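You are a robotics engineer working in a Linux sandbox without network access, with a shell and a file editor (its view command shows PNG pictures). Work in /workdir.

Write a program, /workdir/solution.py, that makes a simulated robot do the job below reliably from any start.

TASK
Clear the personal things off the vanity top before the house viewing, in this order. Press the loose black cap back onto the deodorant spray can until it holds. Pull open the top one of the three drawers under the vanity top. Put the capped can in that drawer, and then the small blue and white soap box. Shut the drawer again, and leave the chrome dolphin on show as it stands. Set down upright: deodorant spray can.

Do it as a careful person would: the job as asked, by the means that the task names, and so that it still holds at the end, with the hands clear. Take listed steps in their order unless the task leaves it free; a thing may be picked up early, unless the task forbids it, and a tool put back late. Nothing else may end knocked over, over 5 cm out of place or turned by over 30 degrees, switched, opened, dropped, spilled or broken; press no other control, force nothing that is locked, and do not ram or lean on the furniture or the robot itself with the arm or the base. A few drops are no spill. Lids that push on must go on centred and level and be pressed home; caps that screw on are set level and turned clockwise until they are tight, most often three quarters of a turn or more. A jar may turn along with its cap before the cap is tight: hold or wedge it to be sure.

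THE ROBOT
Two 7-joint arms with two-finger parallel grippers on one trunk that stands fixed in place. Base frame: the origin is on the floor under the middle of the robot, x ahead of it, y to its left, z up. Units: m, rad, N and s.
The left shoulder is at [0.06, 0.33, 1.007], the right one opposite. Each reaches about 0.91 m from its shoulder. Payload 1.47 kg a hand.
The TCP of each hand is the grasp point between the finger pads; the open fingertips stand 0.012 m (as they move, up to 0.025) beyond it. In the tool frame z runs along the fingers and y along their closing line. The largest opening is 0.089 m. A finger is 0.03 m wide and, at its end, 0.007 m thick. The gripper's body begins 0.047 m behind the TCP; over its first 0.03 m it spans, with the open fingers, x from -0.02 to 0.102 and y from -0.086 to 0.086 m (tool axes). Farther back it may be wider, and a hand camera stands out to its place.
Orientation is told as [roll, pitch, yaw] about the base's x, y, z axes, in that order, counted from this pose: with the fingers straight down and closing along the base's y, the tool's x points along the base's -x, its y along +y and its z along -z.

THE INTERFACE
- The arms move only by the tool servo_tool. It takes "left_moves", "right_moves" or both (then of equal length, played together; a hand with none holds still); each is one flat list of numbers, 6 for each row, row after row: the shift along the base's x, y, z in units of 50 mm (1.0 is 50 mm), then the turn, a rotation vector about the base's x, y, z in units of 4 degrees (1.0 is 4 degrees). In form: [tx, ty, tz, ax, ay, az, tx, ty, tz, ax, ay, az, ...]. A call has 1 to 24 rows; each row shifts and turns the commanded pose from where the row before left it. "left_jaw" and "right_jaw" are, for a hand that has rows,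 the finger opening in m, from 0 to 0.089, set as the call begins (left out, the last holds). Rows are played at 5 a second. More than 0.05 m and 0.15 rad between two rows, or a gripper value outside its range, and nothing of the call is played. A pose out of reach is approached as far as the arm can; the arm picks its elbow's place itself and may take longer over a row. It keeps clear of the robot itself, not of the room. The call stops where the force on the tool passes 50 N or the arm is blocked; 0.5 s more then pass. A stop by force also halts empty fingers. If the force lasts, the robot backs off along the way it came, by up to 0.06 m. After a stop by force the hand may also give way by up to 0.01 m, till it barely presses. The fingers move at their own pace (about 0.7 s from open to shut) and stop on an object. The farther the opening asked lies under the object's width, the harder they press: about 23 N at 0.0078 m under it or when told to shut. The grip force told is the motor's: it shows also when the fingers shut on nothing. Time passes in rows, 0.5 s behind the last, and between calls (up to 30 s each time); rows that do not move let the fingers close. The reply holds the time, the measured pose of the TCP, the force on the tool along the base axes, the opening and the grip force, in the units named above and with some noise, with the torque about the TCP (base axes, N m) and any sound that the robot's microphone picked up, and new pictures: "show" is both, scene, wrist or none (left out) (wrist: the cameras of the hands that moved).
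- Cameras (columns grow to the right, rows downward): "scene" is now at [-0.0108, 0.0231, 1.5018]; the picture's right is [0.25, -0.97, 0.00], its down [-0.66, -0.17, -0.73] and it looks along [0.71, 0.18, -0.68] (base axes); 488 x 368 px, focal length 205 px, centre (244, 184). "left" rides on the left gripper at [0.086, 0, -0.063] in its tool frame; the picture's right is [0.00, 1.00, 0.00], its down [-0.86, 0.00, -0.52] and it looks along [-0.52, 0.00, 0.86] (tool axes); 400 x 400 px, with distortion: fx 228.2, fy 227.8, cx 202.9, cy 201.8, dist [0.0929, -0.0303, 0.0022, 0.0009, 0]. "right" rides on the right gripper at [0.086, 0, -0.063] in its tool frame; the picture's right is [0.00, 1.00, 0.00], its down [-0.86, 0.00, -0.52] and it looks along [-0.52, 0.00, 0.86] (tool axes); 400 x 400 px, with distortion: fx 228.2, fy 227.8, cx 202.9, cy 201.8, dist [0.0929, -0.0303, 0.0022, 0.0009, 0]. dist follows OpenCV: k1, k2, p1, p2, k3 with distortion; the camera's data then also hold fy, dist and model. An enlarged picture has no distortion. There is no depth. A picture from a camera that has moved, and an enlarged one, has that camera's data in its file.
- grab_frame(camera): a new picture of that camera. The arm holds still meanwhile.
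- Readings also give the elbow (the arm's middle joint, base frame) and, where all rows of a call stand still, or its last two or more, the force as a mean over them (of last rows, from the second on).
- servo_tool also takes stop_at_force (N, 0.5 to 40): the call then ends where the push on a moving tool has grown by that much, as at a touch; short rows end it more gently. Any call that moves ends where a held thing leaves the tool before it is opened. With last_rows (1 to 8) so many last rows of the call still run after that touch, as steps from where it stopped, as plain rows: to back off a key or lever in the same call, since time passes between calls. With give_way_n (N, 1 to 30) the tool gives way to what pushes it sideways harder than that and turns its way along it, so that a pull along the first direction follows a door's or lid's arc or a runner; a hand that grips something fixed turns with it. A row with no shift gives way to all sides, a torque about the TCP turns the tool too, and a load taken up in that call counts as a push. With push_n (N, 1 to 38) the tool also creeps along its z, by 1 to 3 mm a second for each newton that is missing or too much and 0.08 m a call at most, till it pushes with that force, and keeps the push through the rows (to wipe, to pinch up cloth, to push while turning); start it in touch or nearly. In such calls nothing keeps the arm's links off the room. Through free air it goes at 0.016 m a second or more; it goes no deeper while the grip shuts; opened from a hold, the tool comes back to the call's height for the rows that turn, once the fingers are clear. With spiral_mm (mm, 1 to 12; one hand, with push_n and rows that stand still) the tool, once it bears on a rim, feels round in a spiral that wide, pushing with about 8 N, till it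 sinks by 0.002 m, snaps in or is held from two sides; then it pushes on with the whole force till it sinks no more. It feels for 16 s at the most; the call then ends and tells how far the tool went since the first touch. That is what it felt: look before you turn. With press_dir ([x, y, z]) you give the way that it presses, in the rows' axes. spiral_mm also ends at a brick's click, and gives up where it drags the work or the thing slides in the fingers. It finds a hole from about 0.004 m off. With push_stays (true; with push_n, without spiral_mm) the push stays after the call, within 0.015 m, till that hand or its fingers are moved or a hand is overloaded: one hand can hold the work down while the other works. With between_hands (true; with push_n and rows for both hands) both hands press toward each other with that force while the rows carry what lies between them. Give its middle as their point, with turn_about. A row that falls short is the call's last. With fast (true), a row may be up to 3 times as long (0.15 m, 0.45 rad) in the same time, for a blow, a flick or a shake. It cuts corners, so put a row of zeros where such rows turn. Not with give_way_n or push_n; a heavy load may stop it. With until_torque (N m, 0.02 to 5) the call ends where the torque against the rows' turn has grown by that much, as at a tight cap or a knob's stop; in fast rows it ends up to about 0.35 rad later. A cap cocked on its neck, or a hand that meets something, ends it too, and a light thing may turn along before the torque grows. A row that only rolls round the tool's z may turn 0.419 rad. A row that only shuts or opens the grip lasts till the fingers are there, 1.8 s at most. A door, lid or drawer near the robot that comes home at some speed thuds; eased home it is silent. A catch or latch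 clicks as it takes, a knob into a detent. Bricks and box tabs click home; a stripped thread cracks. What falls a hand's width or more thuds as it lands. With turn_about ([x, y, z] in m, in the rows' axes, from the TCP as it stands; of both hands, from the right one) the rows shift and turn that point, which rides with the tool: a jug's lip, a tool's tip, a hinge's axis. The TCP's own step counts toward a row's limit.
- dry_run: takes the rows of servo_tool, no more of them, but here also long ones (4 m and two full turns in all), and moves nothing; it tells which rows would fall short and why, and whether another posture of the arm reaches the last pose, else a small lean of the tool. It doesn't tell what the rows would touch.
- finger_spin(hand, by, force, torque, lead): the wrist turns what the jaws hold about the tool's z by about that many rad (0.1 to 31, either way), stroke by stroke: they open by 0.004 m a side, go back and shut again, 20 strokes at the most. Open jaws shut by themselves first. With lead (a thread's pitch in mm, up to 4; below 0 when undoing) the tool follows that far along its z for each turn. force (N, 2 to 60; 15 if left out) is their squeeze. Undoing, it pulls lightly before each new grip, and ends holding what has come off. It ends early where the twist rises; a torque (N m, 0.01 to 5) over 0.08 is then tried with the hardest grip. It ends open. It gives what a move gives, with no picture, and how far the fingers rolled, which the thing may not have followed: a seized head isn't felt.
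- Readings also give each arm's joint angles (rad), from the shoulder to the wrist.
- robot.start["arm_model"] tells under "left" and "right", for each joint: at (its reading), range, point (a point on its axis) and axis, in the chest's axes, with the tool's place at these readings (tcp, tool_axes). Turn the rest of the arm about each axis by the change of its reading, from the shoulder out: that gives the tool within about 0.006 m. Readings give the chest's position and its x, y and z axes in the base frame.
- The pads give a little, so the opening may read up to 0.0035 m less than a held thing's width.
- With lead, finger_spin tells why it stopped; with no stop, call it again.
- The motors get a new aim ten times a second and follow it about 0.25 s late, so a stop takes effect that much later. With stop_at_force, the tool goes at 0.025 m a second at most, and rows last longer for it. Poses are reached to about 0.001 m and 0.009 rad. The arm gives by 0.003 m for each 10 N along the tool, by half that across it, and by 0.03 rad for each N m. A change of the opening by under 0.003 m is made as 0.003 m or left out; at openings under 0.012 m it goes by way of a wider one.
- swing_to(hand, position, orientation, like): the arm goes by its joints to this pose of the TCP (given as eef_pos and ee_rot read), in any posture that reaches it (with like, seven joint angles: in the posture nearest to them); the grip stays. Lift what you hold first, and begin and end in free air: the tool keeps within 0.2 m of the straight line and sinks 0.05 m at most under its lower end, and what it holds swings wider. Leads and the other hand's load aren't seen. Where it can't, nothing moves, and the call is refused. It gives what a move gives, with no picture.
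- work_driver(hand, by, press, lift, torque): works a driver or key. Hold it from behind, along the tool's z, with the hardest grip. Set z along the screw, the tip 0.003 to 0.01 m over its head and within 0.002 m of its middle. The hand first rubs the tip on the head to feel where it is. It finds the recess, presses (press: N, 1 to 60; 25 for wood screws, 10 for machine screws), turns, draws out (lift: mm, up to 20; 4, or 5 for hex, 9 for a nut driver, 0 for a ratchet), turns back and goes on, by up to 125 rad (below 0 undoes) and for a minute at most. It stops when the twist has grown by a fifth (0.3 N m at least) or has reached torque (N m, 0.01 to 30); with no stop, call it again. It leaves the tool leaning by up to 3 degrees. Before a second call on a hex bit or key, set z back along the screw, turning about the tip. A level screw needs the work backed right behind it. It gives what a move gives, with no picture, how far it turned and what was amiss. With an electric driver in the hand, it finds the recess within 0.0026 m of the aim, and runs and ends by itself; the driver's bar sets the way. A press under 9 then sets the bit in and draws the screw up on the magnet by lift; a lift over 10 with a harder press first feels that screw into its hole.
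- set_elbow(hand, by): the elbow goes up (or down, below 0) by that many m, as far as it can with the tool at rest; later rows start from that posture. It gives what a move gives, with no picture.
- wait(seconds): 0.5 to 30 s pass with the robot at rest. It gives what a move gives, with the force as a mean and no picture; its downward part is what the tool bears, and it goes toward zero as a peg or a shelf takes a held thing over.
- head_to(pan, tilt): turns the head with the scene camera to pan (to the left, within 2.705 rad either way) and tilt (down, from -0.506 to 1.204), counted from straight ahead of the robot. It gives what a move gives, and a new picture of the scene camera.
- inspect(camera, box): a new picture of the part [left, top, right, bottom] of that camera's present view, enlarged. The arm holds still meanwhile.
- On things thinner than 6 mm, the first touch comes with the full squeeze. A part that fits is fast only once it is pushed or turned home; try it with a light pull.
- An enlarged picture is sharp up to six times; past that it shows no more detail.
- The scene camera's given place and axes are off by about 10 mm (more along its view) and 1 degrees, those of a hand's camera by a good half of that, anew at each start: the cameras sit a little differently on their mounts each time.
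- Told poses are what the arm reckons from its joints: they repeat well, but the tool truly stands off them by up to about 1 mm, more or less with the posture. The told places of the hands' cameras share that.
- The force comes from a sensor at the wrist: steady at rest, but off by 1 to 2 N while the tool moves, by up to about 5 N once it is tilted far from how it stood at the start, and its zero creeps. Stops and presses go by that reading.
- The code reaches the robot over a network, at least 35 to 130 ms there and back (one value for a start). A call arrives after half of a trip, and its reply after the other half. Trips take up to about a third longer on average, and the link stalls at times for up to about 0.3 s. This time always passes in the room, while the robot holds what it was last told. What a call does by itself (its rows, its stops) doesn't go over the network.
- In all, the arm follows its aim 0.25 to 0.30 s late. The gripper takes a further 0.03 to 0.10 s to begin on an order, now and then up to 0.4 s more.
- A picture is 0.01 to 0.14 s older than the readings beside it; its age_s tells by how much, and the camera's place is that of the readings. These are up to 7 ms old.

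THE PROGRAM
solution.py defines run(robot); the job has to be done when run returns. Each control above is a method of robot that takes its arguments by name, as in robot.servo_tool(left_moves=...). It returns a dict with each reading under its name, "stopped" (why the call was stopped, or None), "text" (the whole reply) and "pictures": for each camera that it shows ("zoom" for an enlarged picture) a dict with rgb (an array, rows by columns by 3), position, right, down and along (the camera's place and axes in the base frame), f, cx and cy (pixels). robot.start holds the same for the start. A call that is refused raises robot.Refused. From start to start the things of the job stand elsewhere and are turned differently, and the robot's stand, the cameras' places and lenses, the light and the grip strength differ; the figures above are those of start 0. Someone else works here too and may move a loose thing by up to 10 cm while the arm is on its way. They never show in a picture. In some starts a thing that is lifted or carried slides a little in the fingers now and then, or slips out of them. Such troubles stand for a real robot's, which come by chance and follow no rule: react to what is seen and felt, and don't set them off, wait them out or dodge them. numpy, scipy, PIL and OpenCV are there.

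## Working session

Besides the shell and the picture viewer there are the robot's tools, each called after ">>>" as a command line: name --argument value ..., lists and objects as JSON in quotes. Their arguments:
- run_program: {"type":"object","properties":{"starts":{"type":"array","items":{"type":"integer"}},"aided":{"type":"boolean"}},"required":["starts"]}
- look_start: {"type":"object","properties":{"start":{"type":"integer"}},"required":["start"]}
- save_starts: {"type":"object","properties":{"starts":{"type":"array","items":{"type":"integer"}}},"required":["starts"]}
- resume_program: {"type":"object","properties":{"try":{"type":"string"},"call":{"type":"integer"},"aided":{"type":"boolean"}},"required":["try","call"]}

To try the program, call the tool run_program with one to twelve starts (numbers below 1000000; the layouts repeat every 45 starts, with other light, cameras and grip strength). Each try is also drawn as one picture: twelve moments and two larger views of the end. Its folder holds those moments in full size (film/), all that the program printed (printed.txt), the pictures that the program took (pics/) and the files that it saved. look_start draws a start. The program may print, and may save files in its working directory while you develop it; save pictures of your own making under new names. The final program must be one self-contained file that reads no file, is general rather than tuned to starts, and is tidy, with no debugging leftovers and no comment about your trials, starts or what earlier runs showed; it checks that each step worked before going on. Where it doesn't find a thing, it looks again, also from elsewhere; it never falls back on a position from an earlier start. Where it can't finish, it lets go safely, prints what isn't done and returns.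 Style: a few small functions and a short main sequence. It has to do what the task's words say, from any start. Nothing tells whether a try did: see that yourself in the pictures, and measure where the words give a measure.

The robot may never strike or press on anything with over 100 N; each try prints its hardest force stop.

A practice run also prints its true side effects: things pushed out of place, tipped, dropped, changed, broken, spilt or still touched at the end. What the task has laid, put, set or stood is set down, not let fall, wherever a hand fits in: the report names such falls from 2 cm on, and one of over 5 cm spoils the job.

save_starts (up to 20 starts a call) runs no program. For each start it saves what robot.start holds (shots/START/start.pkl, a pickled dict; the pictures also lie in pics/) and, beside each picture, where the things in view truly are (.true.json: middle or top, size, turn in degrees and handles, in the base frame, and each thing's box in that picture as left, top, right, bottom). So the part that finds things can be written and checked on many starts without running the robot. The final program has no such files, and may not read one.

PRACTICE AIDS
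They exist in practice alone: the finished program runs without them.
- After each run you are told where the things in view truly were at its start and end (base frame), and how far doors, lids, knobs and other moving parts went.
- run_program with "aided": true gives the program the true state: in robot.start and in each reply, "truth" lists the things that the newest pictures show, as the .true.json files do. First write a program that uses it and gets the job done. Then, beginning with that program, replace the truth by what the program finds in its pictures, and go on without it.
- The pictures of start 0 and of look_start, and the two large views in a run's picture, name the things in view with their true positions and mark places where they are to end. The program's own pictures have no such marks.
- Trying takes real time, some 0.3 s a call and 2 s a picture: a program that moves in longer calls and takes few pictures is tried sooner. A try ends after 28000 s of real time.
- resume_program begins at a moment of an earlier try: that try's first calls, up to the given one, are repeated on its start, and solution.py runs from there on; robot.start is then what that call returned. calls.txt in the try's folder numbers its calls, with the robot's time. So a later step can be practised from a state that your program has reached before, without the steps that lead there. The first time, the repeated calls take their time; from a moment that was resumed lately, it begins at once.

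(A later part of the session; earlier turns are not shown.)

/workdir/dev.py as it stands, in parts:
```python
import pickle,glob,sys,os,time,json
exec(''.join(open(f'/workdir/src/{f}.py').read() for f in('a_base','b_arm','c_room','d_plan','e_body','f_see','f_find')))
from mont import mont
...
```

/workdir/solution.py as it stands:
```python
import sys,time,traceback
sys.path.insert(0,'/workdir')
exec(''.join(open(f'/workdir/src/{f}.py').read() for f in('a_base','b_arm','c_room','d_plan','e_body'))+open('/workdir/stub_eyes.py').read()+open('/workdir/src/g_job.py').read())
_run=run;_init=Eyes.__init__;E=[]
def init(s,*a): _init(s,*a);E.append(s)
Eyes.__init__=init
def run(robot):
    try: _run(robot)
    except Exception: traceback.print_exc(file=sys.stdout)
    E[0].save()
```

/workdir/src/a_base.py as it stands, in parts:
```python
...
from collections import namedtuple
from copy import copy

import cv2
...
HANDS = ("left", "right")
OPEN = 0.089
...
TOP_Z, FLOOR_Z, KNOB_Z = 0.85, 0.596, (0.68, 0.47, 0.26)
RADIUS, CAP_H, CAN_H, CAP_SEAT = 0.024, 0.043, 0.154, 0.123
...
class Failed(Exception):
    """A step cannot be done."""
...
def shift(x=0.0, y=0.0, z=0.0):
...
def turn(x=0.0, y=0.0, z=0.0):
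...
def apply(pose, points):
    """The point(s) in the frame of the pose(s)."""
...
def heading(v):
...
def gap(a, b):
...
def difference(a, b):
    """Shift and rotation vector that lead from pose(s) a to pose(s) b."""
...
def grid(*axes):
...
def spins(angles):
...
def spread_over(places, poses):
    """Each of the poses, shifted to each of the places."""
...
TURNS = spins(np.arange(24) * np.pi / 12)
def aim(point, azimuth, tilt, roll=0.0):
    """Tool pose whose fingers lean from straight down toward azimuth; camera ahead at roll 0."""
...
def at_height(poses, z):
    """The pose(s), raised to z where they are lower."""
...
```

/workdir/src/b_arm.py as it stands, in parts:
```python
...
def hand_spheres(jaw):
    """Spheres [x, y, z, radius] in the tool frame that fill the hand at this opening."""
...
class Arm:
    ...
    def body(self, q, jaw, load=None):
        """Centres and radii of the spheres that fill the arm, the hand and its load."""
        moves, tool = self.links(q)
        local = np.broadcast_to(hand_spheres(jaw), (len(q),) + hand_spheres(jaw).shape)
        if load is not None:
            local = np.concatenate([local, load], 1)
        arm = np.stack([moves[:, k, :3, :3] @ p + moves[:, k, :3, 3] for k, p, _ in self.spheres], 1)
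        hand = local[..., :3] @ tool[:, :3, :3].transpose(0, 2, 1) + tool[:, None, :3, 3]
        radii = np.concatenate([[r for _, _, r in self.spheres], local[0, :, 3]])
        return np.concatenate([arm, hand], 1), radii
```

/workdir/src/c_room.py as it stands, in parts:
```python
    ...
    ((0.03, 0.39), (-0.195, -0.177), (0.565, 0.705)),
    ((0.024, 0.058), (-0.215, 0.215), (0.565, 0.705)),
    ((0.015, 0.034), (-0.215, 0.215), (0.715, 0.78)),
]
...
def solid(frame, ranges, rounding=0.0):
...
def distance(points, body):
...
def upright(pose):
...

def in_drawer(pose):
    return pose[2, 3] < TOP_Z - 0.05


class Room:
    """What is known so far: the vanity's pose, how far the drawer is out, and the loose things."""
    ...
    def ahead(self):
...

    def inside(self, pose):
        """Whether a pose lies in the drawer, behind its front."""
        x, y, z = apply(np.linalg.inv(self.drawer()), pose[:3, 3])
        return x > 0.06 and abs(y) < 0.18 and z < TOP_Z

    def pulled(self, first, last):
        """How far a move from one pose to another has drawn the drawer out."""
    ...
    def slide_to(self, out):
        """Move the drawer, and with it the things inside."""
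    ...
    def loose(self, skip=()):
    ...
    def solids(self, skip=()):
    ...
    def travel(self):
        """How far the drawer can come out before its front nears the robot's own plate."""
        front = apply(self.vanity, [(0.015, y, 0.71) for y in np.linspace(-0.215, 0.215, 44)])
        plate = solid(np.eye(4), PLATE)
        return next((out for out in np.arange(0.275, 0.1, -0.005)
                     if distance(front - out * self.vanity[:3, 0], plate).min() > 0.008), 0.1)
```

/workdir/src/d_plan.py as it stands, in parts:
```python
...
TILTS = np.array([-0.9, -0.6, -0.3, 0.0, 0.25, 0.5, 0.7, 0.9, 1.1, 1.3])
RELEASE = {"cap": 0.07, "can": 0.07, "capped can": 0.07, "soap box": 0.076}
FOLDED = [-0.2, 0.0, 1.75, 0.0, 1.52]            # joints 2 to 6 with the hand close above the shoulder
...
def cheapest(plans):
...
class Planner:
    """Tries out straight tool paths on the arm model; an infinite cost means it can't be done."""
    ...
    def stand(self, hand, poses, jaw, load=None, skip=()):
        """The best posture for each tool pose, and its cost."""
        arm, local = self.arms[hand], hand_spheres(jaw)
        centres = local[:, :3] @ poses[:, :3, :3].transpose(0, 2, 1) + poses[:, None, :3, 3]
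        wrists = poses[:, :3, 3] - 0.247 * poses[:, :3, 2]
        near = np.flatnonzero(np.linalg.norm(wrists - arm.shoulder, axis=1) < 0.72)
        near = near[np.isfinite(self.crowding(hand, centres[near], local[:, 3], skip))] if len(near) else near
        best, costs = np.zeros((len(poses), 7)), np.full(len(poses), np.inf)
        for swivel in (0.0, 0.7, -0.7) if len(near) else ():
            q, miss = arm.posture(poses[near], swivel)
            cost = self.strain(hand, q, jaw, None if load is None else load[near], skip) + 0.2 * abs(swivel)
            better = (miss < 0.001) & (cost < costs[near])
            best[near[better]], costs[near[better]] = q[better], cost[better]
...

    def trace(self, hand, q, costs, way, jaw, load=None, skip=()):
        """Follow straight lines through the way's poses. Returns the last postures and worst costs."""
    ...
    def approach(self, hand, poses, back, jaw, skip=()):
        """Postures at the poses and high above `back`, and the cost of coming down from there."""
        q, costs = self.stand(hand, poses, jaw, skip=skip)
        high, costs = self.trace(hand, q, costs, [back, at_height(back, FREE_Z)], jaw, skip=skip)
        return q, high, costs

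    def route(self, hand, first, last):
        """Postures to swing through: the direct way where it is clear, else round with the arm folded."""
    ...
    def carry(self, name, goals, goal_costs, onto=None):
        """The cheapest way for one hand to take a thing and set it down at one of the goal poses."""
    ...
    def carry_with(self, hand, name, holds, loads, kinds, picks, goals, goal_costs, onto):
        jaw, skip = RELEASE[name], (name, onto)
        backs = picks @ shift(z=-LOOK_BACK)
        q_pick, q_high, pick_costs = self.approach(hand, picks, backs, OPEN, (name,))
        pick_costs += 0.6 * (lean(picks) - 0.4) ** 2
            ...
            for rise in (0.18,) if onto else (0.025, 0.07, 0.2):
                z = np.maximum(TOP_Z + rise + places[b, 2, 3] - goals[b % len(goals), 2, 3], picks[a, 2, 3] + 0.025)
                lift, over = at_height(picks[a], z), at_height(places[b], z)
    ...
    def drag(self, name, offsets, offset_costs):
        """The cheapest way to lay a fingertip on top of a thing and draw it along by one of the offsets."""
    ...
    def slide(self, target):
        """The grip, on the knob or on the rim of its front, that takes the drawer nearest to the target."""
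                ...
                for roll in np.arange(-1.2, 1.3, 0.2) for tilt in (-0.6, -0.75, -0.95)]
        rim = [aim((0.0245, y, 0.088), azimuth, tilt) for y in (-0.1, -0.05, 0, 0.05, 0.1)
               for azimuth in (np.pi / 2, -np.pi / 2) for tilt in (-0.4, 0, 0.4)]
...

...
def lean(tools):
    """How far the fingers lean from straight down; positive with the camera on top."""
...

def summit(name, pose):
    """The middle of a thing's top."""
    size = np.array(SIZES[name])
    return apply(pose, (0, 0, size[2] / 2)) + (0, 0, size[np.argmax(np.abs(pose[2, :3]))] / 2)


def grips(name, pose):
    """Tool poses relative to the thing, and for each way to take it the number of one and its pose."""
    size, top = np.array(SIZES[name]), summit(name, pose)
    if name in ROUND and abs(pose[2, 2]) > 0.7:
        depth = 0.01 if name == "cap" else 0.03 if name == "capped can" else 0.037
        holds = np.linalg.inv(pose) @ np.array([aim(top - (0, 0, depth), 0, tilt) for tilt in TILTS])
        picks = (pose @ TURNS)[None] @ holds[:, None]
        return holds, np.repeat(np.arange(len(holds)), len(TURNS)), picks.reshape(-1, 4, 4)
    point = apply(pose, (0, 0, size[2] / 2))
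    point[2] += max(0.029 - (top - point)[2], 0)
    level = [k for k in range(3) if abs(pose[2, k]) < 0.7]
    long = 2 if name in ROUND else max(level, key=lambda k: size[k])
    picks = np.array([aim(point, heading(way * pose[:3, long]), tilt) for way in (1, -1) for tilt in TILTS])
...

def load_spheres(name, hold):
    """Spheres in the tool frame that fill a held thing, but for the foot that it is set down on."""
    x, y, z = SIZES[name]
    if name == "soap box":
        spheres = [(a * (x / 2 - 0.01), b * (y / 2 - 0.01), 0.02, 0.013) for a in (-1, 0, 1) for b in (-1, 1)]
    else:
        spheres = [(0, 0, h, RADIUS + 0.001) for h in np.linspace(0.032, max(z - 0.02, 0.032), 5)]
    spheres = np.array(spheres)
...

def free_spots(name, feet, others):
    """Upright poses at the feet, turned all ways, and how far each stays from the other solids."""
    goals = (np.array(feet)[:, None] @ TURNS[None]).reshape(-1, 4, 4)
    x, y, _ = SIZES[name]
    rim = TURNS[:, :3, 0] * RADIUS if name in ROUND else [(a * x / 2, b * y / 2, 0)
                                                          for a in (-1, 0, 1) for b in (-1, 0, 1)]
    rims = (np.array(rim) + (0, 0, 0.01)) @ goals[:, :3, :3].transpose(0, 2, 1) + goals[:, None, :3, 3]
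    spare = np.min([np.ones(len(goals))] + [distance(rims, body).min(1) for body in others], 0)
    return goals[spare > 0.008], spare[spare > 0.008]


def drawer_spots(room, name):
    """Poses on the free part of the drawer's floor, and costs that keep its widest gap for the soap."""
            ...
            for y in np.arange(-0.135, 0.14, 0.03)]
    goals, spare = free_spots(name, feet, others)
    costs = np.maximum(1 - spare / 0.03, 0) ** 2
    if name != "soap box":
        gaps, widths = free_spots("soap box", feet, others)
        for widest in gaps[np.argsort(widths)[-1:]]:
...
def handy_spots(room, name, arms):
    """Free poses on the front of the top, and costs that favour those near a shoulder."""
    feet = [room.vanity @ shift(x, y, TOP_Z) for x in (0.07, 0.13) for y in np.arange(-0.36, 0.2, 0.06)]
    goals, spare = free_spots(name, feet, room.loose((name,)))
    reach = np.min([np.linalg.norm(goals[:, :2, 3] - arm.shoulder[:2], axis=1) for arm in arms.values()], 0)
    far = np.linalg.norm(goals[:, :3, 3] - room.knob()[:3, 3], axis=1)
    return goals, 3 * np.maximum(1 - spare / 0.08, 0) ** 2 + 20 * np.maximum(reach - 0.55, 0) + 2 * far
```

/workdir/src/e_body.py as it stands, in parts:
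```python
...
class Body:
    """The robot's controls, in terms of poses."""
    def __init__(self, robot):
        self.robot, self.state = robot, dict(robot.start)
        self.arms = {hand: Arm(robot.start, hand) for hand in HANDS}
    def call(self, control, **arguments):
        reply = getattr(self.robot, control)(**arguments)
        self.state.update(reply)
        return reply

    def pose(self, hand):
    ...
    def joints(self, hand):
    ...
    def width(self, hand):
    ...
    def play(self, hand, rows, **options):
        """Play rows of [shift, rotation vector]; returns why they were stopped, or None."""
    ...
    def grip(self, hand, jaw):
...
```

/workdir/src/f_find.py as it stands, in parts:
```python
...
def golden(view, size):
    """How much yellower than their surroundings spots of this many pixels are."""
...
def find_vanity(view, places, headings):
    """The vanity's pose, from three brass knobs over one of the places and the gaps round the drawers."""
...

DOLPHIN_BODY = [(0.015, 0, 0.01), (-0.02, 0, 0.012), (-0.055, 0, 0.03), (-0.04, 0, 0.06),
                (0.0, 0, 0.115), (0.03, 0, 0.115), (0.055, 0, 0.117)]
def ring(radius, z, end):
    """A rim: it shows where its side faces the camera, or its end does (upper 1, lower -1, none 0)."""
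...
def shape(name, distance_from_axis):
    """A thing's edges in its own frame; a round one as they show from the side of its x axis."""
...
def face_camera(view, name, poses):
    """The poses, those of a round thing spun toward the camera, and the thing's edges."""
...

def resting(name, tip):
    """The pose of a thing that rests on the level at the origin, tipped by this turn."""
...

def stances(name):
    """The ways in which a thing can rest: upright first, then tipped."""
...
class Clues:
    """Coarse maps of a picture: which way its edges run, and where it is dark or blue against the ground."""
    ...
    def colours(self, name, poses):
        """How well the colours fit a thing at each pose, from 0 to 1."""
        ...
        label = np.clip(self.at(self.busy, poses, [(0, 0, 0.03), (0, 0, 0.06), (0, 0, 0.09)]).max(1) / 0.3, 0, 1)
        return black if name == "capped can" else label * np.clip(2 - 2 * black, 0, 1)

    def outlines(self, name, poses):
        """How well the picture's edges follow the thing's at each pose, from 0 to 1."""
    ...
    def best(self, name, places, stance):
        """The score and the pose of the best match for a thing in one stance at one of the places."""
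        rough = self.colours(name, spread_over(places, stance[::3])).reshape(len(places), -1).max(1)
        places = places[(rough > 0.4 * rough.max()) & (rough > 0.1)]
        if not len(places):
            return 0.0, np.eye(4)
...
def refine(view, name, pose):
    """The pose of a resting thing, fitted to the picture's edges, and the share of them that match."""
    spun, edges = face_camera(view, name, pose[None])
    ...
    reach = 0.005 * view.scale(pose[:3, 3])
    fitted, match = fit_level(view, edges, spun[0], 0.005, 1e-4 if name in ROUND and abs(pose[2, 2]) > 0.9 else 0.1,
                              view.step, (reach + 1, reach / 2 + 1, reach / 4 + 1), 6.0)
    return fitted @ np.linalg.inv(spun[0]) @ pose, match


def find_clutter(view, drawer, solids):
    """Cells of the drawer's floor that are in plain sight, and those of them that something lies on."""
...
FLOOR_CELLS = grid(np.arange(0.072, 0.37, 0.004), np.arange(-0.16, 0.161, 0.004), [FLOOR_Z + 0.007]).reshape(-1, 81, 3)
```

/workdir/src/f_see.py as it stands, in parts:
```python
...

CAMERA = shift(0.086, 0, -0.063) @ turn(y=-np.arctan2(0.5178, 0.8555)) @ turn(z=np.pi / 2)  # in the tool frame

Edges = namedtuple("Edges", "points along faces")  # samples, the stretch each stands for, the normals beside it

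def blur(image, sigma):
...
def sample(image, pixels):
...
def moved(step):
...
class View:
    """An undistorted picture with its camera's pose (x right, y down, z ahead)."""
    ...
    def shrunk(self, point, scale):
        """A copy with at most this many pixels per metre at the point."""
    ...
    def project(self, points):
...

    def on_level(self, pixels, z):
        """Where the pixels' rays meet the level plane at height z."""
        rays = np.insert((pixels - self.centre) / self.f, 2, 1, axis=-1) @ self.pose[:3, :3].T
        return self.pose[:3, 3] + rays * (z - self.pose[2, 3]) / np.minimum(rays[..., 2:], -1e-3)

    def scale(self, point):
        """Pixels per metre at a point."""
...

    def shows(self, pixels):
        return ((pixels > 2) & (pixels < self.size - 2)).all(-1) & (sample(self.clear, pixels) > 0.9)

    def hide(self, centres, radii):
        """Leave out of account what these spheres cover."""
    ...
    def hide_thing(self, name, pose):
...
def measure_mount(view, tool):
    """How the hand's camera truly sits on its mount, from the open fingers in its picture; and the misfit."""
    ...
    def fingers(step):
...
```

```bash
cd /workdir && export OMP_NUM_THREADS=1 OPENBLAS_NUM_THREADS=1 && cp -r src src_old1 && python - <<'E'
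def sub(f,*pairs):
    s=open(f'src/{f}.py').read()
    for a,b in zip(pairs[::2],pairs[1::2]):
        assert a in s,(f,a)
        s=s.replace(a,b)
    open(f'src/{f}.py','w').write(s)
sub('b_arm','''        radii = np.concatenate([[r''','''        hand[:, len(hand_spheres(jaw)):, 2] += 0.008  # a load may rest on something
        radii = np.concatenate([[r''')
sub('c_room','((0.024, 0.058), (-0.215, 0.215), (0.565, 0.705)),\n    ((0.015, 0.034), (-0.215, 0.215), (0.715, 0.78)),',
 '((0.028, 0.058), (-0.215, 0.215), (0.565, 0.705)),\n    ((0.021, 0.041), (-0.215, 0.215), (0.715, 0.78)),',
 '[(0.015, y, 0.71)','[(0.021, y, 0.71)',
 '''def in_drawer(pose):''','''def lying(pose):
    return abs(pose[2, 2]) < 0.7


def middle(name, pose):
    return apply(pose, (0, 0, SIZES[name][2] / 2))


def height(name, pose):
    return np.abs(pose[2, :3]) @ SIZES[name]


def summit(name, pose):
    return middle(name, pose) + (0, 0, height(name, pose) / 2)


def foot(name, pose):
    return middle(name, pose) - (0, 0, height(name, pose) / 2)


def resting(name, pose):
    """A thing that is turned as in the pose and rests on the level at the origin."""
    return shift(*-foot(name, pose)) @ pose


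def in_drawer(pose):''',
 '''    def inside(self, pose):
        """Whether a pose lies in the drawer, behind its front."""
        x, y, z = apply(np.linalg.inv(self.drawer()), pose[:3, 3])
        return x > 0.06 and abs(y) < 0.18 and z < TOP_Z

''','''    def note(self, name, pose):
        """Remember where a thing is, and forget the others that it rules out."""
        for other in ("can", "cap") if name == "capped can" else ("capped can",) if name == "can" else ():
            self.things.pop(other, None)
        self.things[name] = pose

''')
sub('d_plan',
 'RELEASE = {"cap": 0.07, "can": 0.07, "capped can": 0.07, "soap box": 0.076}','JAW = {"cap": 0.068, "can": 0.068, "capped can": 0.068, "soap box": 0.078}  # just clear of the thing',
 'centres = local[:, :3] @ poses[:, :3, :3].transpose(0, 2, 1) + poses[:, None, :3, 3]','centres = apply(poses, local[:, :3])',
 '''        high, costs = self.trace(hand, q, costs, [back, at_height(back, FREE_Z)], jaw, skip=skip)
''','''        high, costs = self.trace(hand, q, costs, [back], jaw, skip=skip)
        high, costs = self.trace(hand, high, costs, [at_height(back, FREE_Z)], OPEN if skip else jaw)
''',
 'jaw, skip = RELEASE[name], (name, onto)','jaw, skip = JAW[name], (name, onto)',
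 'self.approach(hand, picks, backs, OPEN, (name,))','self.approach(hand, picks, backs, jaw, (name,))',
 'TOP_Z + rise + places[b, 2, 3] - goals[b % len(goals), 2, 3]','TOP_Z + rise + places[b, 2, 3] - foot(name, goals[0])[2]',
 'aim((0.0245, y, 0.088)','aim((0.031, y, 0.088)',
 '''def summit(name, pose):
    """The middle of a thing's top."""
    size = np.array(SIZES[name])
    return apply(pose, (0, 0, size[2] / 2)) + (0, 0, size[np.argmax(np.abs(pose[2, :3]))] / 2)


''','',
 '''    size, top = np.array(SIZES[name]), summit(name, pose)
    if name in ROUND and abs(pose[2, 2]) > 0.7:
        depth = 0.01 if name == "cap" else 0.03 if name == "capped can" else 0.037
        holds = np.linalg.inv(pose) @ np.array([aim(top - (0, 0, depth), 0, tilt) for tilt in TILTS])
''','''    if name in ROUND and not lying(pose):
        point = summit(name, pose) - (0, 0, {"cap": 0.01, "capped can": 0.03, "can": 0.047}[name])
        holds = np.linalg.inv(pose) @ np.array([aim(point, heading(pose[:3, 0]), tilt) for tilt in TILTS])
''',
 '''    point = apply(pose, (0, 0, size[2] / 2))
    point[2] += max(0.029 - (top - point)[2], 0)
''','''    point = foot(name, pose) + (0, 0, max(height(name, pose) / 2, 0.029))
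''','key=lambda k: size[k])','key=lambda k: SIZES[name][k])',
 '''fill a held thing, but for the foot that it is set down on."""''','''fill a held thing."""''',
 'b * (y / 2 - 0.01), 0.02, 0.013)','b * (y / 2 - 0.01), z / 2, 0.013)',
 'np.linspace(0.032, max(z - 0.02, 0.032), 5)','np.linspace(0.022, z - 0.021, 5)',
 '''def free_spots(name, feet, others):
    """Upright poses at the feet, turned all ways, and how far each stays from the other solids."""
    goals = (np.array(feet)[:, None] @ TURNS[None]).reshape(-1, 4, 4)
    x, y, _ = SIZES[name]
    rim = TURNS[:, :3, 0] * RADIUS if name in ROUND else [(a * x / 2, b * y / 2, 0)
                                                          for a in (-1, 0, 1) for b in (-1, 0, 1)]
    rims = (np.array(rim) + (0, 0, 0.01)) @ goals[:, :3, :3].transpose(0, 2, 1) + goals[:, None, :3, 3]
    spare = np.min([np.ones(len(goals))] + [distance(rims, body).min(1) for body in others], 0)
    return goals[spare > 0.008], spare[spare > 0.008]
''','''def next_stance(name, pose):
    """The soap box stays as it lies; a round thing is stood up, by way of its side if it is on its head."""
    if name == "soap box":
        return resting(name, turn(z=-heading(pose[:3, int(abs(pose[2, 0]) > 0.7)])) @ pose)
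    return resting(name, turn(y=np.pi / 2) if pose[2, 2] < -0.7 else np.eye(4))


def free_spots(name, stance, feet, others):
    """Poses at the feet, turned all ways, and how far each stays from the other solids."""
    goals = (np.array(feet)[:, None] @ TURNS @ stance).reshape(-1, 4, 4)
    if name in ROUND and not lying(stance):
        rim = TURNS[:, :3, 0] * RADIUS + (0, 0, 0.01)
    else:
        rim = grid((-0.5, -0.25, 0, 0.25, 0.5), (-0.5, 0, 0.5), (0, 0.5, 1)) * SIZES[name]
    spare = np.min([np.ones(len(goals))] + [distance(apply(goals, rim), body).min(1) for body in others], 0)
    return goals[spare > 0.008], spare[spare > 0.008]
''',
 'goals, spare = free_spots(name, feet, others)','goals, spare = free_spots(name, next_stance(name, room.things[name]), feet, others)',
 'free_spots("soap box", feet, others)','free_spots("soap box", np.eye(4), feet, others)',
 'free_spots(name, feet, room.loose((name,)))','free_spots(name, next_stance(name, room.things[name]), feet, room.loose((name,)))',
 '''    return goals, 3 * np.maximum(1 - spare / 0.08, 0) ** 2 + 20 * np.maximum(reach - 0.55, 0) + 2 * far''',
 '''    rolls_off = np.abs(goals[:, :3, 2] @ room.vanity[:3, 1]) * (name in ROUND)
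    return goals, 3 * np.maximum(1 - spare / 0.08, 0) ** 2 + 20 * np.maximum(reach - 0.55, 0) + 2 * far + 3 * rolls_off''')
sub('e_body','self.robot, self.state = robot, dict(robot.start)','self.robot, self.state, self.heard = robot, dict(robot.start), ""',
 '''        self.state.update(reply)
''','''        self.state.update(reply)
        self.heard += reply.get("heard", "")
''')
s=open('src/f_find.py').read()
a=s.index('def resting(name, tip)');b=s.index('def stances')
s=s[:a]+s[b:]
s=s[:s.index('def find_clutter')]
s+='''def which_way_up(view, pose):
    """The cap's pose, turned end for end if the end that shows says so: the hollow one is much darker."""
    closed = (view.pose[:3, 3] - middle("cap", pose)) @ pose[:3, 2] > 0
    end = ring(0.015, CAP_H * closed, 0).points
    hollow = np.median(sample(view.gray, view.project(apply(pose, end)))) < 0.17 * np.percentile(view.gray, 60)
    return pose @ shift(z=CAP_H) @ turn(y=np.pi) if hollow == closed else pose


def find_in_hand(view, name, tool, hold):
    """The tool's pose relative to the held thing, which may have slid and swung between the fingers."""
    def pose_of(step):
        return tool @ shift(step[0], 0, step[1]) @ turn(y=step[2]) @ np.linalg.inv(hold)

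    slides = np.arange(-0.02, 0.021, 0.002)
    steps = grid(slides, slides, [0] if name in ROUND else np.arange(-0.4, 0.41, 0.1))
    clues, poses = Clues(view, tool[:3, 3]), np.array([pose_of(step) for step in steps])
    scores = clues.colours(name, poses) * clues.outlines(name, poses) - steps ** 2 @ (100, 100, 0.2)
    if scores.max() < 0.3:
        return hold
    guess = steps[scores.argmax()]
    spun, edges = face_camera(view, name, pose_of(guess)[None])
    spin, view = np.linalg.inv(pose_of(guess)) @ spun[0], view.shrunk(tool[:3, 3], 1500)
    spread = np.array([0.003, 0.003, 1e-4 if name in ROUND else 0.05])
    step = fit(view, edges, lambda step: pose_of(guess + step) @ spin, spread, (6, 3), view.step, 6.0)[0]
    return np.linalg.inv(pose_of(guess + step)) @ tool


def find_clutter(view, drawer, solids):
    """The cells of the drawer's floor that are in plain sight, and those of them that something lies on."""
    cells = apply(drawer, FLOOR_CELLS.reshape(-1, 3))
    pixels = view.project(cells)
    rays = cells + np.linspace(0.03, 0.5, 40)[:, None, None] * (view.pose[:3, 3] - cells)
    seen = view.shows(pixels) & np.all([distance(rays, body).min(0) > 0.006 for body in solids], 0)
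    floor = sample(np.log(blur(view.gray, 1) + 10), pixels).reshape(FLOOR_CELLS.shape[:2])
    marked = np.abs(floor - cv2.medianBlur(floor, 5)) + np.hypot(*np.gradient(floor)) > 0.08
    marked = cv2.erode(cv2.morphologyEx(marked.astype(np.uint8), cv2.MORPH_CLOSE, np.ones((3, 3))), np.ones((3, 3)))
    return seen.reshape(floor.shape), marked > 0


def clutter_solids(marked):
    """Low boxes, in the drawer's frame, that cover the marked cells of its floor."""
    count, labels = cv2.connectedComponents(marked.astype(np.uint8))
    boxes = []
    for cells in (FLOOR_CELLS[labels == k] for k in range(1, count) if (labels == k).sum() > 25):
        for part in np.array_split(cells, int(1 + np.ptp(cells[:, 0]) / 0.06)):
            (x0, y0, _), (x1, y1, _) = part.min(0) - 0.003, part.max(0) + 0.003
            boxes.append(solid(np.eye(4), ((x0, x1), (y0, y1), (FLOOR_Z, FLOOR_Z + 0.025))))
    return boxes
'''
s=s.replace('''DOLPHIN_BODY =''','''FLOOR_CELLS = grid(np.arange(0.072, 0.37, 0.004), np.linspace(-0.156, 0.156, 79), [FLOOR_Z + 0.007]).reshape(-1, 79, 3)
DOLPHIN_BODY =''')
s=s.replace('label * np.clip(2 - 2 * black, 0, 1)','label * (1 - 0.3 * black)')
s=s.replace('''        rough = self.colours(name, spread_over(places, stance[::3])).reshape(len(places), -1).max(1)
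        places = places[(rough > 0.4 * rough.max()) & (rough > 0.1)]
''','''        places = places[self.view.frames(self.view.project(places + middle(name, stance[0])))]
        if len(places):
            rough = self.colours(name, spread_over(places, stance[::3])).reshape(len(places), -1).max(1)
            places = places[(rough > 0.4 * rough.max()) & (rough > 0.1)]
''')
s=s.replace('1e-4 if name in ROUND and abs(pose[2, 2]) > 0.9 else 0.1','1e-4 if name in ROUND and not lying(pose) else 0.1')
s=s.replace('''    return fitted @ np.linalg.inv(spun[0]) @ pose, match''','''    return fitted @ np.linalg.inv(spun[0]) @ pose''').replace('fitted, match = fit_level','fitted, _ = fit_level').replace(", and the share of them that match.",".")
open('src/f_find.py','w').write(s)
sub('f_see','''    def shows(self, pixels):
        return ((pixels > 2) & (pixels < self.size - 2)).all(-1) & (sample(self.clear, pixels) > 0.9)
''','''    def frames(self, pixels):
        return ((pixels > 2) & (pixels < self.size - 2)).all(-1)

    def shows(self, pixels):
        return self.frames(pixels) & (sample(self.clear, pixels) > 0.9)
''','''    def on_level(self, pixels, z):
        """Where the pixels' rays meet the level plane at height z."""
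        rays = np.insert((pixels - self.centre) / self.f, 2, 1, axis=-1) @ self.pose[:3, :3].T
        return self.pose[:3, 3] + rays * (z - self.pose[2, 3]) / np.minimum(rays[..., 2:], -1e-3)

''','','''CAMERA = shift(0.086, 0, -0.063) @ turn(y=-np.arctan2(0.5178, 0.8555)) @ turn(z=np.pi / 2)  # in the tool frame

''','')
E
cat > src/f_eyes.py <<'E'


# ---------------------------------------------------------------- looking

SURE = {"cap": 0.55, "can": 0.45, "capped can": 0.56, "soap box": 0.38, "dolphin": 0.2}  # least score of a match


def around(point, span, step):
    steps = np.arange(-span, span + 1e-6, step)
    return point + grid(steps, steps, [0])


def best_match(maps, names, places):
    """The name and pose of whichever thing shows best at one of the places; the pose is None if none does."""
    found = [(*clues.best(name, places, stance), name) for clues in maps for name in names for stance in stances(name)]
    score, pose, name = max(found, key=lambda match: match[0])
    return name, pose if score > SURE[name] else None


class Eyes:
    """Takes pictures and enters what they show into the room."""

    def __init__(self, body, room):
        self.body, self.room = body, room
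        self.lenses = {hand: View(body.state["pictures"][hand]) for hand in HANDS}
        self.tools = {hand: body.pose(hand) for hand in HANDS}
        self.mounts = {hand: [] for hand in HANDS}
        self.marked = np.zeros(FLOOR_CELLS.shape[:2], bool)

    def look(self, hand, points=None):
        """A hand camera's whole view, or the part of it that holds the points, enlarged."""
        lens, tool, mounts = self.lenses[hand], self.body.pose(hand), self.mounts[hand]
        box = np.r_[0, 0, lens.size]
        if points is not None:
            if not mounts:
                self.look(hand)
            pixels = lens.project(apply(self.tools[hand] @ np.linalg.inv(tool), points))
            half = np.clip(np.ptp(pixels, axis=0).max() / 2, 34, lens.size.min() / 2)
            centre = np.clip((pixels.min(0) + pixels.max(0)) / 2, half, lens.size - half)
            box = np.r_[centre - half, centre + half]
        picture = self.body.call("inspect", camera=hand, box=box.round().astype(int).tolist())["pictures"]["zoom"]
        if points is None and self.body.width(hand) > OPEN - 0.001:
            mounts.append(measure_mount(View(picture), tool))
        view = View(picture, moved(np.average([step for step, _ in mounts], 0, [miss ** -4 for _, miss in mounts])))
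        spheres = hand_spheres(self.body.width(hand))
        view.hide(apply(tool, spheres[:, :3]), spheres[:, 3])
        return view

    def spot_vanity(self):
        """Find the vanity roughly with the head's camera."""
        places = grid(np.arange(0.2, 1.0, 0.005), np.arange(-0.8, 0.8, 0.005), [0])
        for pan, tilt in ((-0.22, 0.8), (0.3, 0.85), (-0.7, 0.85), (0.0, 1.0)):
            view = View(self.body.call("head_to", pan=pan, tilt=tilt)["pictures"]["scene"])
            self.room.vanity = find_vanity(view, places, np.arange(-1.3, 1.3, 0.03))
            if self.room.vanity is not None:
                return
        raise Failed("the drawers were not found")

    def measure_vanity(self, hand):
        room = self.room
        pose = find_vanity(self.look(hand), around(room.vanity[:3, 3], 0.08, 0.003),
                           room.ahead() + np.arange(-0.15, 0.15, 0.015))
        if pose is None:
            raise Failed("the drawers were not made out from close by")
        room.vanity = pose

    def measure_drawer(self, hand):
        """Read off its knob how far out the nearly shut drawer is."""
        view, knob, outs = self.look(hand), self.room.vanity @ shift(z=KNOB_Z[0]), np.arange(-0.02, 0.1, 0.001)
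        gold = golden(view, 0.03 * view.scale(knob[:3, 3]))
        self.room.slide_to(outs[sample(gold, view.project(apply(knob, np.outer(outs, (-1, 0, 0))))).argmax()])

    def examine(self, hand, name, pose, names):
        """Look closely where a thing seems to be; note which of the names it is and how it rests."""
        view = self.look(hand, middle(name, pose) + grid(*[(-1, 1)] * 3) * (max(SIZES[name]) / 2 + 0.015))
        for other in set(self.room.things) - set(names) - {"dolphin"} if name == "dolphin" else ():
            view.hide_thing(other, self.room.things[other])
        name, pose = best_match([Clues(view, pose[:3, 3])], names, around(foot(name, pose), 0.018, 0.003))
        if pose is not None:
            pose = refine(view, name, pose)
            self.room.note(name, which_way_up(view, pose) if name == "cap" else pose)

    def search(self, hand, maps, places, kinds):
        """Pick out one kind of thing after another, leaving aside what the earlier ones cover."""
        for names in kinds:
            name, pose = best_match(maps, names, places)
            if pose is not None:
                self.examine(hand, name, pose, names)
            for name in set(names) & set(self.room.things):
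                for clues in maps:
                    clues.view.hide_thing(name, self.room.things[name])

    def survey_top(self, hand):
        vanity, things = self.room.vanity, self.room.things
        halves = [apply(vanity, grid((0, 0.42), ys, (TOP_Z, TOP_Z + 0.04))) for ys in ((-0.58, -0.08), (-0.18, 0.29))]
        maps = [Clues(self.look(hand, corners), corners.mean(0)) for corners in halves]
        places = apply(vanity, grid(np.arange(0.012, 0.425, 0.004), np.arange(-0.58, 0.28, 0.004), [TOP_Z]))
        stowed = {name for name, pose in things.items() if in_drawer(pose)}
        self.search(hand, maps, places, [names for names in (("can", "capped can"), ("soap box",)) if not stowed & set(names)])
        self.search(hand, maps, places, [("dolphin",)] if "capped can" in things else [("cap",), ("dolphin",)])

    def survey_drawer(self, hand, names):
        """Find the named things in the drawer, and whatever else lies on its floor."""
        room, drawer = self.room, self.room.drawer()
        view = self.look(hand, apply(drawer, grid((0.03, room.out + 0.03), (-0.21, 0.21), (FLOOR_Z, 0.78))))
        places = apply(drawer, grid(np.arange(0.07, 0.37, 0.004), np.arange(-0.16, 0.161, 0.004), [FLOOR_Z]))
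        self.search(hand, [Clues(view, places.mean(0))], places, [(name,) for name in names])
        room.brushes = []
        seen, marked = find_clutter(view, drawer, room.solids())
        self.marked = np.where(seen, marked, self.marked)
        room.brushes = clutter_solids(self.marked)

    def track(self, hand, name, load=None):
        """The pose of a thing that the hand is close to; it must still be about where it was."""
        view, old = self.look(hand), self.room.things[name]
        if load:
            view.hide_thing(load.name, self.body.pose(hand) @ np.linalg.inv(load.hold))
        turns = spins([0] if name in ROUND and not lying(old) else np.arange(-0.45, 0.5, 0.09))
        score, pose = Clues(view, middle(name, old)).best(name, around(foot(name, old), 0.045, 0.003),
                                                          turns @ resting(name, old))
        if score > 0.85 * SURE[name]:
            pose = refine(view, name, pose)
            if np.linalg.norm(foot(name, pose) - foot(name, old)) < 0.02 and np.linalg.norm(difference(old, pose)[1]) < 0.2:
                self.room.note(name, pose)
                return pose
        raise Failed(f"the {name} is no longer where it was")

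    def in_hand(self, hand, load):
        return load._replace(hold=find_in_hand(self.look(hand), load.name, self.body.pose(hand), load.hold))
E
cat > src/g_job.py <<'E'


# ---------------------------------------------------------------- handling

Load = namedtuple("Load", "name hold")  # a held thing, and the tool's pose relative to it


class Hands:
    """Moves one hand at a time and remembers the way that it came, to back out along it."""

    def __init__(self, robot):
        self.body, self.room = Body(robot), Room()
        self.plan, self.eyes = Planner(self.body.arms, self.room), Eyes(self.body, self.room)
        self.hand, self.load, self.way_in, self.way_carried = "right", None, [], []

    def pose(self):
        return self.body.pose(self.hand)

    def move(self, goal, step=0.03, **options):
        """A straight move; returns why it was stopped, if it was."""
        stopped = self.body.move(self.hand, goal, step, **options)
        if self.load and self.body.width(self.hand) < 0.02:
            name, self.load, self.way_in, self.way_carried = self.load.name, None, [], []
            raise Failed(f"the {name} slipped out of the fingers")
        return stopped

    def go(self, goal, step=0.03, **options):
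        """A straight move that must meet nothing and arrive."""
        (self.way_carried if self.load else self.way_in).append(self.pose())
        stopped = self.move(goal, step, **options)
        if not stopped and 0.0015 < gap(self.pose(), goal) < 0.02:
            stopped = self.move(goal, step, **options)
        if stopped or gap(self.pose(), goal) > 0.006:
            raise Failed(stopped or "a move fell short")

    def lower(self, pose, above):
        """Sink from above the pose to the first touch; returns whether that came at the pose."""
        self.go(shift(z=above) @ pose, 0.01, stop_at_force=6)
        return self.move(shift(z=-0.01) @ pose, 0.003, stop_at_force=2.5) and gap(self.pose(), pose) < 0.006

    def rise(self):
        self.way_in = []
        if self.pose()[2, 3] < FREE_Z - 0.01:
            self.move(at_height(self.pose(), FREE_Z))

    def swing(self, hand, q):
        for posture in self.plan.route(hand, self.body.joints(hand), q) if self.room.vanity is not None else [q]:
            self.body.swing(hand, posture)

    def park(self, hand):
        if self.body.joints(hand)[0] > -1.6:
            self.swing(hand, np.r_[-1.9, FOLDED, self.body.joints(hand)[6]])

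    def arrive(self, plan, jaw=OPEN):
        """Bring the plan's hand to its first pose, with the other arm out of the way."""
        if plan is None:
            raise Failed("no way to reach it was found")
        self.rise()
        self.hand = plan.hand
        self.park(HANDS[plan.hand == "left"])
        self.swing(plan.hand, plan.posture)
        self.body.grip(plan.hand, jaw)
        self.go(plan.poses["back"])

    def release(self, jaw):
        self.load, self.way_in, self.way_carried = None, [], []
        self.body.grip(self.hand, jaw)

    def back_out(self):
        """Put what is held back where it came from, and raise the hand the way that it went in."""
        way_in, load = self.way_in, self.load
        if load:
            pick, *way = self.way_carried
            for pose in way[::-1] + [shift(z=0.025) @ pick]:
                self.move(pose, 0.02)
            self.move(shift(z=-0.01) @ pick, 0.003, stop_at_force=2.5)
            self.room.note(load.name, self.pose() @ np.linalg.inv(load.hold))
            self.release(JAW[load.name])
        for pose in way_in[::-1]:
            self.move(pose, 0.02)
        self.rise()

    def take(self, name, plan):
        """Close in on a thing, looking at it on the way, grip it and lift it."""
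        hold = plan and np.linalg.inv(self.room.things[name]) @ plan.poses["pick"]
        self.arrive(plan)
        pick = self.eyes.track(self.hand, name) @ hold
        self.body.grip(self.hand, JAW[name])
        self.go(pick @ shift(z=-0.06), 0.02)
        self.go(self.eyes.track(self.hand, name) @ hold, 0.01, stop_at_force=4)
        pose = self.eyes.track(self.hand, name)
        across = 2 * RADIUS if name in ROUND else np.abs(hold[:3, 1]) @ SIZES[name]
        if abs(self.body.grip(self.hand, 0.0) + 0.002 - across) > 0.007:
            self.body.grip(self.hand, JAW[name])
            raise Failed(f"the fingers did not close on the {name}")
        self.load = Load(name, np.linalg.inv(pose) @ self.pose() @ shift(y=-(np.linalg.inv(pose) @ self.pose())[:3, 1] @ ((np.linalg.inv(pose) @ self.pose())[:3, 3] - hold[:3, 3])))
        del self.room.things[name]
        self.go(at_height(self.pose(), plan.poses["lift"][2, 3]), 0.02)

    def set_on(self, plan, find_foot, above):
        """Carry the load to the plan's goal and lower it until it stands on the point that find_foot gives."""
        for _ in range(3):
            self.go(plan.poses["near"], 0.025)
            self.load = name, hold = self.eyes.in_hand(self.hand, self.load)
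            place = shift(*find_foot() - foot(name, plan.poses["place"] @ np.linalg.inv(hold))) @ plan.poses["place"]
            over = at_height(place, max(plan.poses["over"][2, 3], place[2, 3] + above))
            self.go(over, 0.02)
            if self.lower(place, above):
                return
            self.go(over, 0.02)
        raise Failed(f"the {name} did not come down where it should")

    def bring(self, name, plan):
        """Take a thing to the plan's goal and leave it there."""
        self.take(name, plan)
        self.set_on(plan, lambda: foot(name, plan.poses["goal"]), 0.025)
        leave = self.pose() @ np.linalg.inv(plan.poses["place"]) @ plan.poses["leave"]
        self.release(JAW[name])
        self.room.note(name, plan.poses["goal"])
        self.move(leave, 0.02)
        self.move(shift(z=0.1) @ leave, 0.015)
        self.rise()

    def press(self, force, by=(0, 0, 0)):
        """Bear down with this force, standing still or drawing the hand along; then take the weight off."""
        count = max(int(np.linalg.norm(by) / 0.008), 10)
        self.body.play(self.hand, [np.r_[by, 0, 0, 0] / count] * count, push_n=force, press_dir=[0, 0, -1])
        self.body.play(self.hand, [(0, 0, force * 0.00025, 0, 0, 0)])

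    def bear_on(self, name, plan, force):
        """Lay the shut fingertips on top of a thing, press on it and draw it along as planned."""
        hold = plan and np.linalg.inv(self.room.things[name]) @ plan.poses["touch"]
        self.arrive(plan)
        touch = self.eyes.track(self.hand, name) @ hold
        self.body.grip(self.hand, 0.0)
        if not self.lower(touch, 0.02):
            raise Failed(f"the fingers did not meet the {name}")
        self.press(force, difference(plan.poses["touch"], plan.poses["end"])[0])
        self.rise()

    def slide_drawer(self, target):
        """One stroke of the drawer toward the target; its last bit home goes by touch."""
        room, plan = self.room, self.plan.slide(target)
        self.arrive(plan, 0.06)
        self.go(plan.poses["grip"], 0.01, stop_at_force=6)
        if not 0.012 < self.body.grip(self.hand, 0.0) < 0.036:
            self.body.grip(self.hand, 0.06)
            raise Failed("the fingers did not close on the drawer")
        first, stroke = self.pose(), room.pulled(plan.poses["grip"], plan.poses["end"])
        stroke = max(stroke, 0.012 - room.out)
        self.move(shift(*-stroke * room.vanity[:3, 0]) @ first, 0.01, give_way_n=5)
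        if target == 0 and room.out + room.pulled(first, self.pose()) < 0.02:
            self.move(shift(*0.03 * room.vanity[:3, 0]) @ self.pose(), 0.003, stop_at_force=6)
        room.slide_to(room.out + room.pulled(first, self.pose()))
        leave = self.pose() @ np.linalg.inv(plan.poses["end"]) @ plan.poses["leave"]
        self.release(0.06)
        self.move(leave, 0.02)
        self.rise()


# ---------------------------------------------------------------- the job

class Job(Hands):
    """Each step looks first. It returns True once it sees its part done; else it does the next thing needed."""

    def survey(self, *enough):
        """Look over the top, from other sides too, until the dolphin and one set of things have been found."""
        room = self.room
        for k, (y, swerve) in enumerate(((-0.13, 0.0), (0.0, -0.6), (-0.25, 0.6))):
            self.arrive(self.plan.view(apply(room.vanity, (0.25, y, 0.92)), 0.5, room.ahead() + swerve, 0.85))
            if k == 0:
                room.things = {name: pose for name, pose in room.things.items() if in_drawer(pose) or name == "dolphin"}
            self.eyes.survey_top(self.hand)
            missing = min((set(names) - set(room.things) for names in enough), key=len)
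            if not missing and "dolphin" in room.things:
                break
        if missing:
            raise Failed("not found: " + ", ".join(missing))

    def look_in_drawer(self, names):
        """Look into the drawer, from another side too, for those of the things that aren't on the top."""
        room = self.room
        names = [name for name in names if name not in room.things or in_drawer(room.things[name])]
        point = apply(room.drawer(), (0.03 + room.out / 2, 0, FLOOR_Z))
        for tilt in (0.35, 0.65):
            self.arrive(self.plan.view(point, 0.55, room.ahead(), tilt))
            for name in names:
                room.things.pop(name, None)
            self.eyes.survey_drawer(self.hand, names)
            names = [name for name in names if name not in room.things]
            if not names:
                return

    def look_at_drawers(self):
        self.arrive(self.plan.view(self.room.knob()[:3, 3], 0.4, self.room.ahead(), 0.75))

    def bring_near(self, name):
        """Set a thing down, or draw the soap box along, to a handier place on the top."""
        pose = self.room.things[name]
        if name == "cap" and lying(pose):
            self.arrive(cheapest(self.plan.view(middle(name, pose), 0.3, heading(way * pose[:3, 2]), 0.95) for way in (1, -1)))
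            self.eyes.examine(self.hand, name, pose, [name])
        goals, costs = handy_spots(self.room, name, self.body.arms)
        plan = self.plan.carry(name, goals, costs)
        if name != "soap box" or plan and plan.cost < 4:
            self.bring(name, plan)
        else:
            self.bear_on(name, self.plan.drag(name, goals[::6, :3, 3] - pose[:3, 3], costs[::6]), 5)

    def find_drawers(self):
        for hand in HANDS:
            self.park(hand)
        self.eyes.spot_vanity()
        self.look_at_drawers()
        self.eyes.measure_vanity(self.hand)
        return True

    def cap_can(self):
        self.survey(("can", "cap"), ("capped can",))
        things = self.room.things
        if "capped can" in things:
            if "snap" in self.body.heard:
                return True
            return self.bear_on("capped can", self.plan.drag("capped can", np.zeros((1, 3)), np.zeros(1)), 30)
        for name in ("can", "cap"):
            if not upright(things[name]):
                return self.bring_near(name)
        plan = self.plan.carry("cap", things["can"] @ shift(z=CAP_SEAT) @ TURNS, np.zeros(len(TURNS)), "can")
        if plan is None:
            return self.bring_near("can")
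        self.take("cap", plan)
        self.body.heard = ""
        self.set_on(plan, lambda: apply(self.eyes.track(self.hand, "can", self.load), (0, 0, CAP_SEAT)), 0.04)
        self.press(17)
        self.release(JAW["cap"])
        self.room.note("capped can", things["can"])
        self.move(self.pose() @ shift(z=-0.07), 0.02)

    def open_drawer(self):
        if self.room.out > self.room.travel() - 0.012:
            return True
        self.slide_drawer(self.room.travel())

    def stow(self, *names):
        self.look_in_drawer(names)
        for name in names:
            pose = self.room.things.get(name)
            if pose is None or not in_drawer(pose):
                self.survey((name,))
            elif name == "soap box" or upright(pose):
                continue
            plan = self.plan.carry(name, *drawer_spots(self.room, name))
            return self.bring(name, plan) if plan else self.bring_near(name)
        return True

    def shut_drawer(self):
        if self.room.out < 0.01:
            self.look_at_drawers()
            self.eyes.measure_drawer(self.hand)
            if self.room.out < 0.01:
                return True
        self.slide_drawer(0.0)

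    def attempt(self, step, *arguments):
        """Repeat a step until it is done; after any trouble the hand first backs out."""
        troubles = []
        for _ in range(12):
            try:
                if step(*arguments):
                    return
            except (Failed, self.body.robot.Refused) as trouble:
                troubles.append(str(trouble))
                with suppress(Failed):
                    self.back_out()
                self.rise()
                if len(troubles) == 6:
                    break
        raise Failed(troubles[-1] if troubles else "it did not take")


def run(robot):
    job = Job(robot)
    steps = [("find the drawers", job.find_drawers),
             ("cap the can", job.cap_can),
             ("open the drawer", job.open_drawer),
             ("put the can in", job.stow, "capped can"),
             ("put the soap box in", job.stow, "capped can", "soap box"),
             ("shut the drawer", job.shut_drawer)]
    for done, (_, *step) in enumerate(steps):
        try:
            job.attempt(*step)
        except Failed as trouble:
            print(f"Not done ({trouble}):", ", ".join(what for what, *_ in steps[done:]))
            break
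    job.rise()
E
python - <<'E'
s=open('/workdir/src/g_job.py').read()
a=s.index('        self.load = Load(name, np.linalg.inv(pose)');b=s.index('        del self.room.things[name]')
s=s[:a]+"        self.load = Load(name, hold)\n"+s[b:]
s=s.replace("        pose = self.eyes.track(self.hand, name)\n        across","        if gap(self.eyes.track(self.hand, name) @ hold, self.pose()) > 0.008:\n            raise Failed(f\"the {name} is not between the fingers\")\n        across")
open('/workdir/src/g_job.py','w').write(s)
s=open('/workdir/src/a_base.py').read()
s=s.replace("from copy import copy\n","from contextlib import suppress\nfrom copy import copy\n")
open('/workdir/src/a_base.py','w').write(s)
E
cat > build.sh <<'E'
#!/bin/sh
# build.sh [dev]: concatenate the parts into solution.py
cd /workdir
python - "$1" <<'P'
import sys
parts='a_base b_arm c_room d_plan e_body f_see f_find f_eyes g_job'.split()
s='\n\n\n'.join(open(f'src/{p}.py').read().strip('\n') for p in parts)+'\n'
open('final.py','w').write(s)
open('solution.py','w').write(s+(open('devtail.py').read() if sys.argv[1] else ''))
P
E
chmod +x build.sh
cat > devtail.py <<'E'

# ======== development only ========
import pickle,sys,traceback,time
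LOG=[];NOTE=[];JOB=[]
def note(*a): NOTE.append(f"{JOB[0].body.state['t']:.0f} "+' '.join(str(x) for x in a))
def wrap(cls,name,after):
    f=getattr(cls,name) if cls else globals()[name]
    def g(*a,**k):
        r=f(*a,**k);after(r,*a,**k);return r
    setattr(cls,name,g) if cls else globals().__setitem__(name,g)
wrap(Hands,'__init__',lambda r,s,robot:JOB.append(s))
def _call(r,s,control,**a):
    if control in('inspect','head_to'):
        J=JOB[0];cam=a.get('camera','scene');fr=sys._getframe(2);st=[]
        while fr and len(st)<3:
            if fr.f_code.co_name not in('g','look','<listcomp>','<lambda>'): st.append(fr.f_code.co_name+(' '+str(fr.f_locals['name']) if 'name' in fr.f_locals and not st else ''))
            fr=fr.f_back
        M=J.eyes.mounts.get(cam)
        LOG.append(dict(name=st[0],cam=cam,pic=r['pictures'].get('zoom') or r['pictures'][cam],state={k:v for k,v in s.state.items() if k not in('pictures','text','truth','arm_model')},truth=r.get('truth'),
          vanity=J.room.vanity,out=J.room.out,things=dict(J.room.things),load=J.load and tuple(J.load),brushes=[tuple(b) for b in J.room.brushes],
          mount=moved(np.average([x for x,_ in M],0,[m**-4 for _,m in M])) if M else np.eye(4)))
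    if r.get('stopped') and 'as much as was asked' not in r['stopped']: note('STOP',r['stopped'][:150]);print(' STOP',s.state['t'],r['stopped'][:120])
    if r.get('heard'): note('heard',r['heard'])
    for k in r:
        if 'reach' in k or 'short' in k: note('REACH',k,r[k])
    if control=='servo_tool' and 'push_n' in a: note('push',a['push_n'],r['text'][:300].replace('\n',' | '))
wrap(Body,'call',_call)
def _best(r,s,name,places,stance): LOG[-1].setdefault('scores',[]).append((name,round(float(r[0]),2),r[1]))
wrap(Clues,'best',_best)
def _note(r,s,name,pose):
    V=np.linalg.inv(s.vanity)@pose;e=''
    for t in (LOG[-1]['truth'] or []):
        if t['name']=={'cap':'lid','can':'deodorant can','capped can':'deodorant can','dolphin':'chrome dolphin'}.get(name,name): e=f"err {((middle(name,pose)-t['centre'])[:2]*1e3).round()} tilt {t['tilt']}"
    note(f'#{len(LOG)-1}',LOG[-1]['name'],'->',name,foot(name,V).round(3),V[2,2].round(1),max([x[1] for x in LOG[-1].get('scores',[]) if x[0]==name] or [0]),e)
wrap(Room,'note',_note)
wrap(Room,'slide_to',lambda r,s,out: note('out',round(out,4)) if sys._getframe(2).f_code.co_name!='slide_with' else 0)
def _hand(r,view,name,tool,hold):
    d=np.linalg.inv(tool)@(tool@np.linalg.inv(r));d0=np.linalg.inv(hold)
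    e=[((middle(name,tool@np.linalg.inv(r))-t['centre'])*1e3).round() for t in (LOG[-1]['truth'] or []) if t['name']=={'cap':'lid','capped can':'deodorant can','can':'deodorant can'}.get(name,name)]
    note(f'#{len(LOG)-1} in hand',name,((middle(name,d)-middle(name,d0))*1e3).round(1),difference(d0,d)[1].round(2)[1],'same' if r is hold else '','err',e)
wrap(None,'find_in_hand',_hand)
wrap(Hands,'lower',lambda r,s,pose,above:note('lower',bool(r),((s.pose()-pose)[:3,3]*1e3).round(1)))
for n in('carry','drag','slide'):
    wrap(Planner,n,lambda r,s,*a,n=n:note(n,a[0],r and (r.hand,round(float(r.cost),1),[round(float(lean(r.poses[k])),2) for k in('pick','place','touch','grip') if k in r.poses])))
_init=Failed.__init__
def _failed(s,*a):
    _init(s,*a);note('FAILED',*a);print(' trouble',JOB[0].body.state['t'],f'#{len(LOG)-1}',str(a[0])[:100])
Failed.__init__=_failed
_run=run
def run(robot):
    t=time.time()
    try: _run(robot)
    except Exception: traceback.print_exc(file=sys.stdout)
    print(' t',JOB[0].body.state['t'],'pics',len(LOG),f'real {time.time()-t:.0f}')
    pickle.dump(LOG,open('log.pkl','wb'));open('notes.txt','w').write('\n'.join(NOTE)+'\n')
E
./build.sh dev && python -c "import solution" && sed -i "s/'f_see','f_find')/'f_see','f_find','f_eyes','g_job')/" dev.py
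```

```text
(no output)
```

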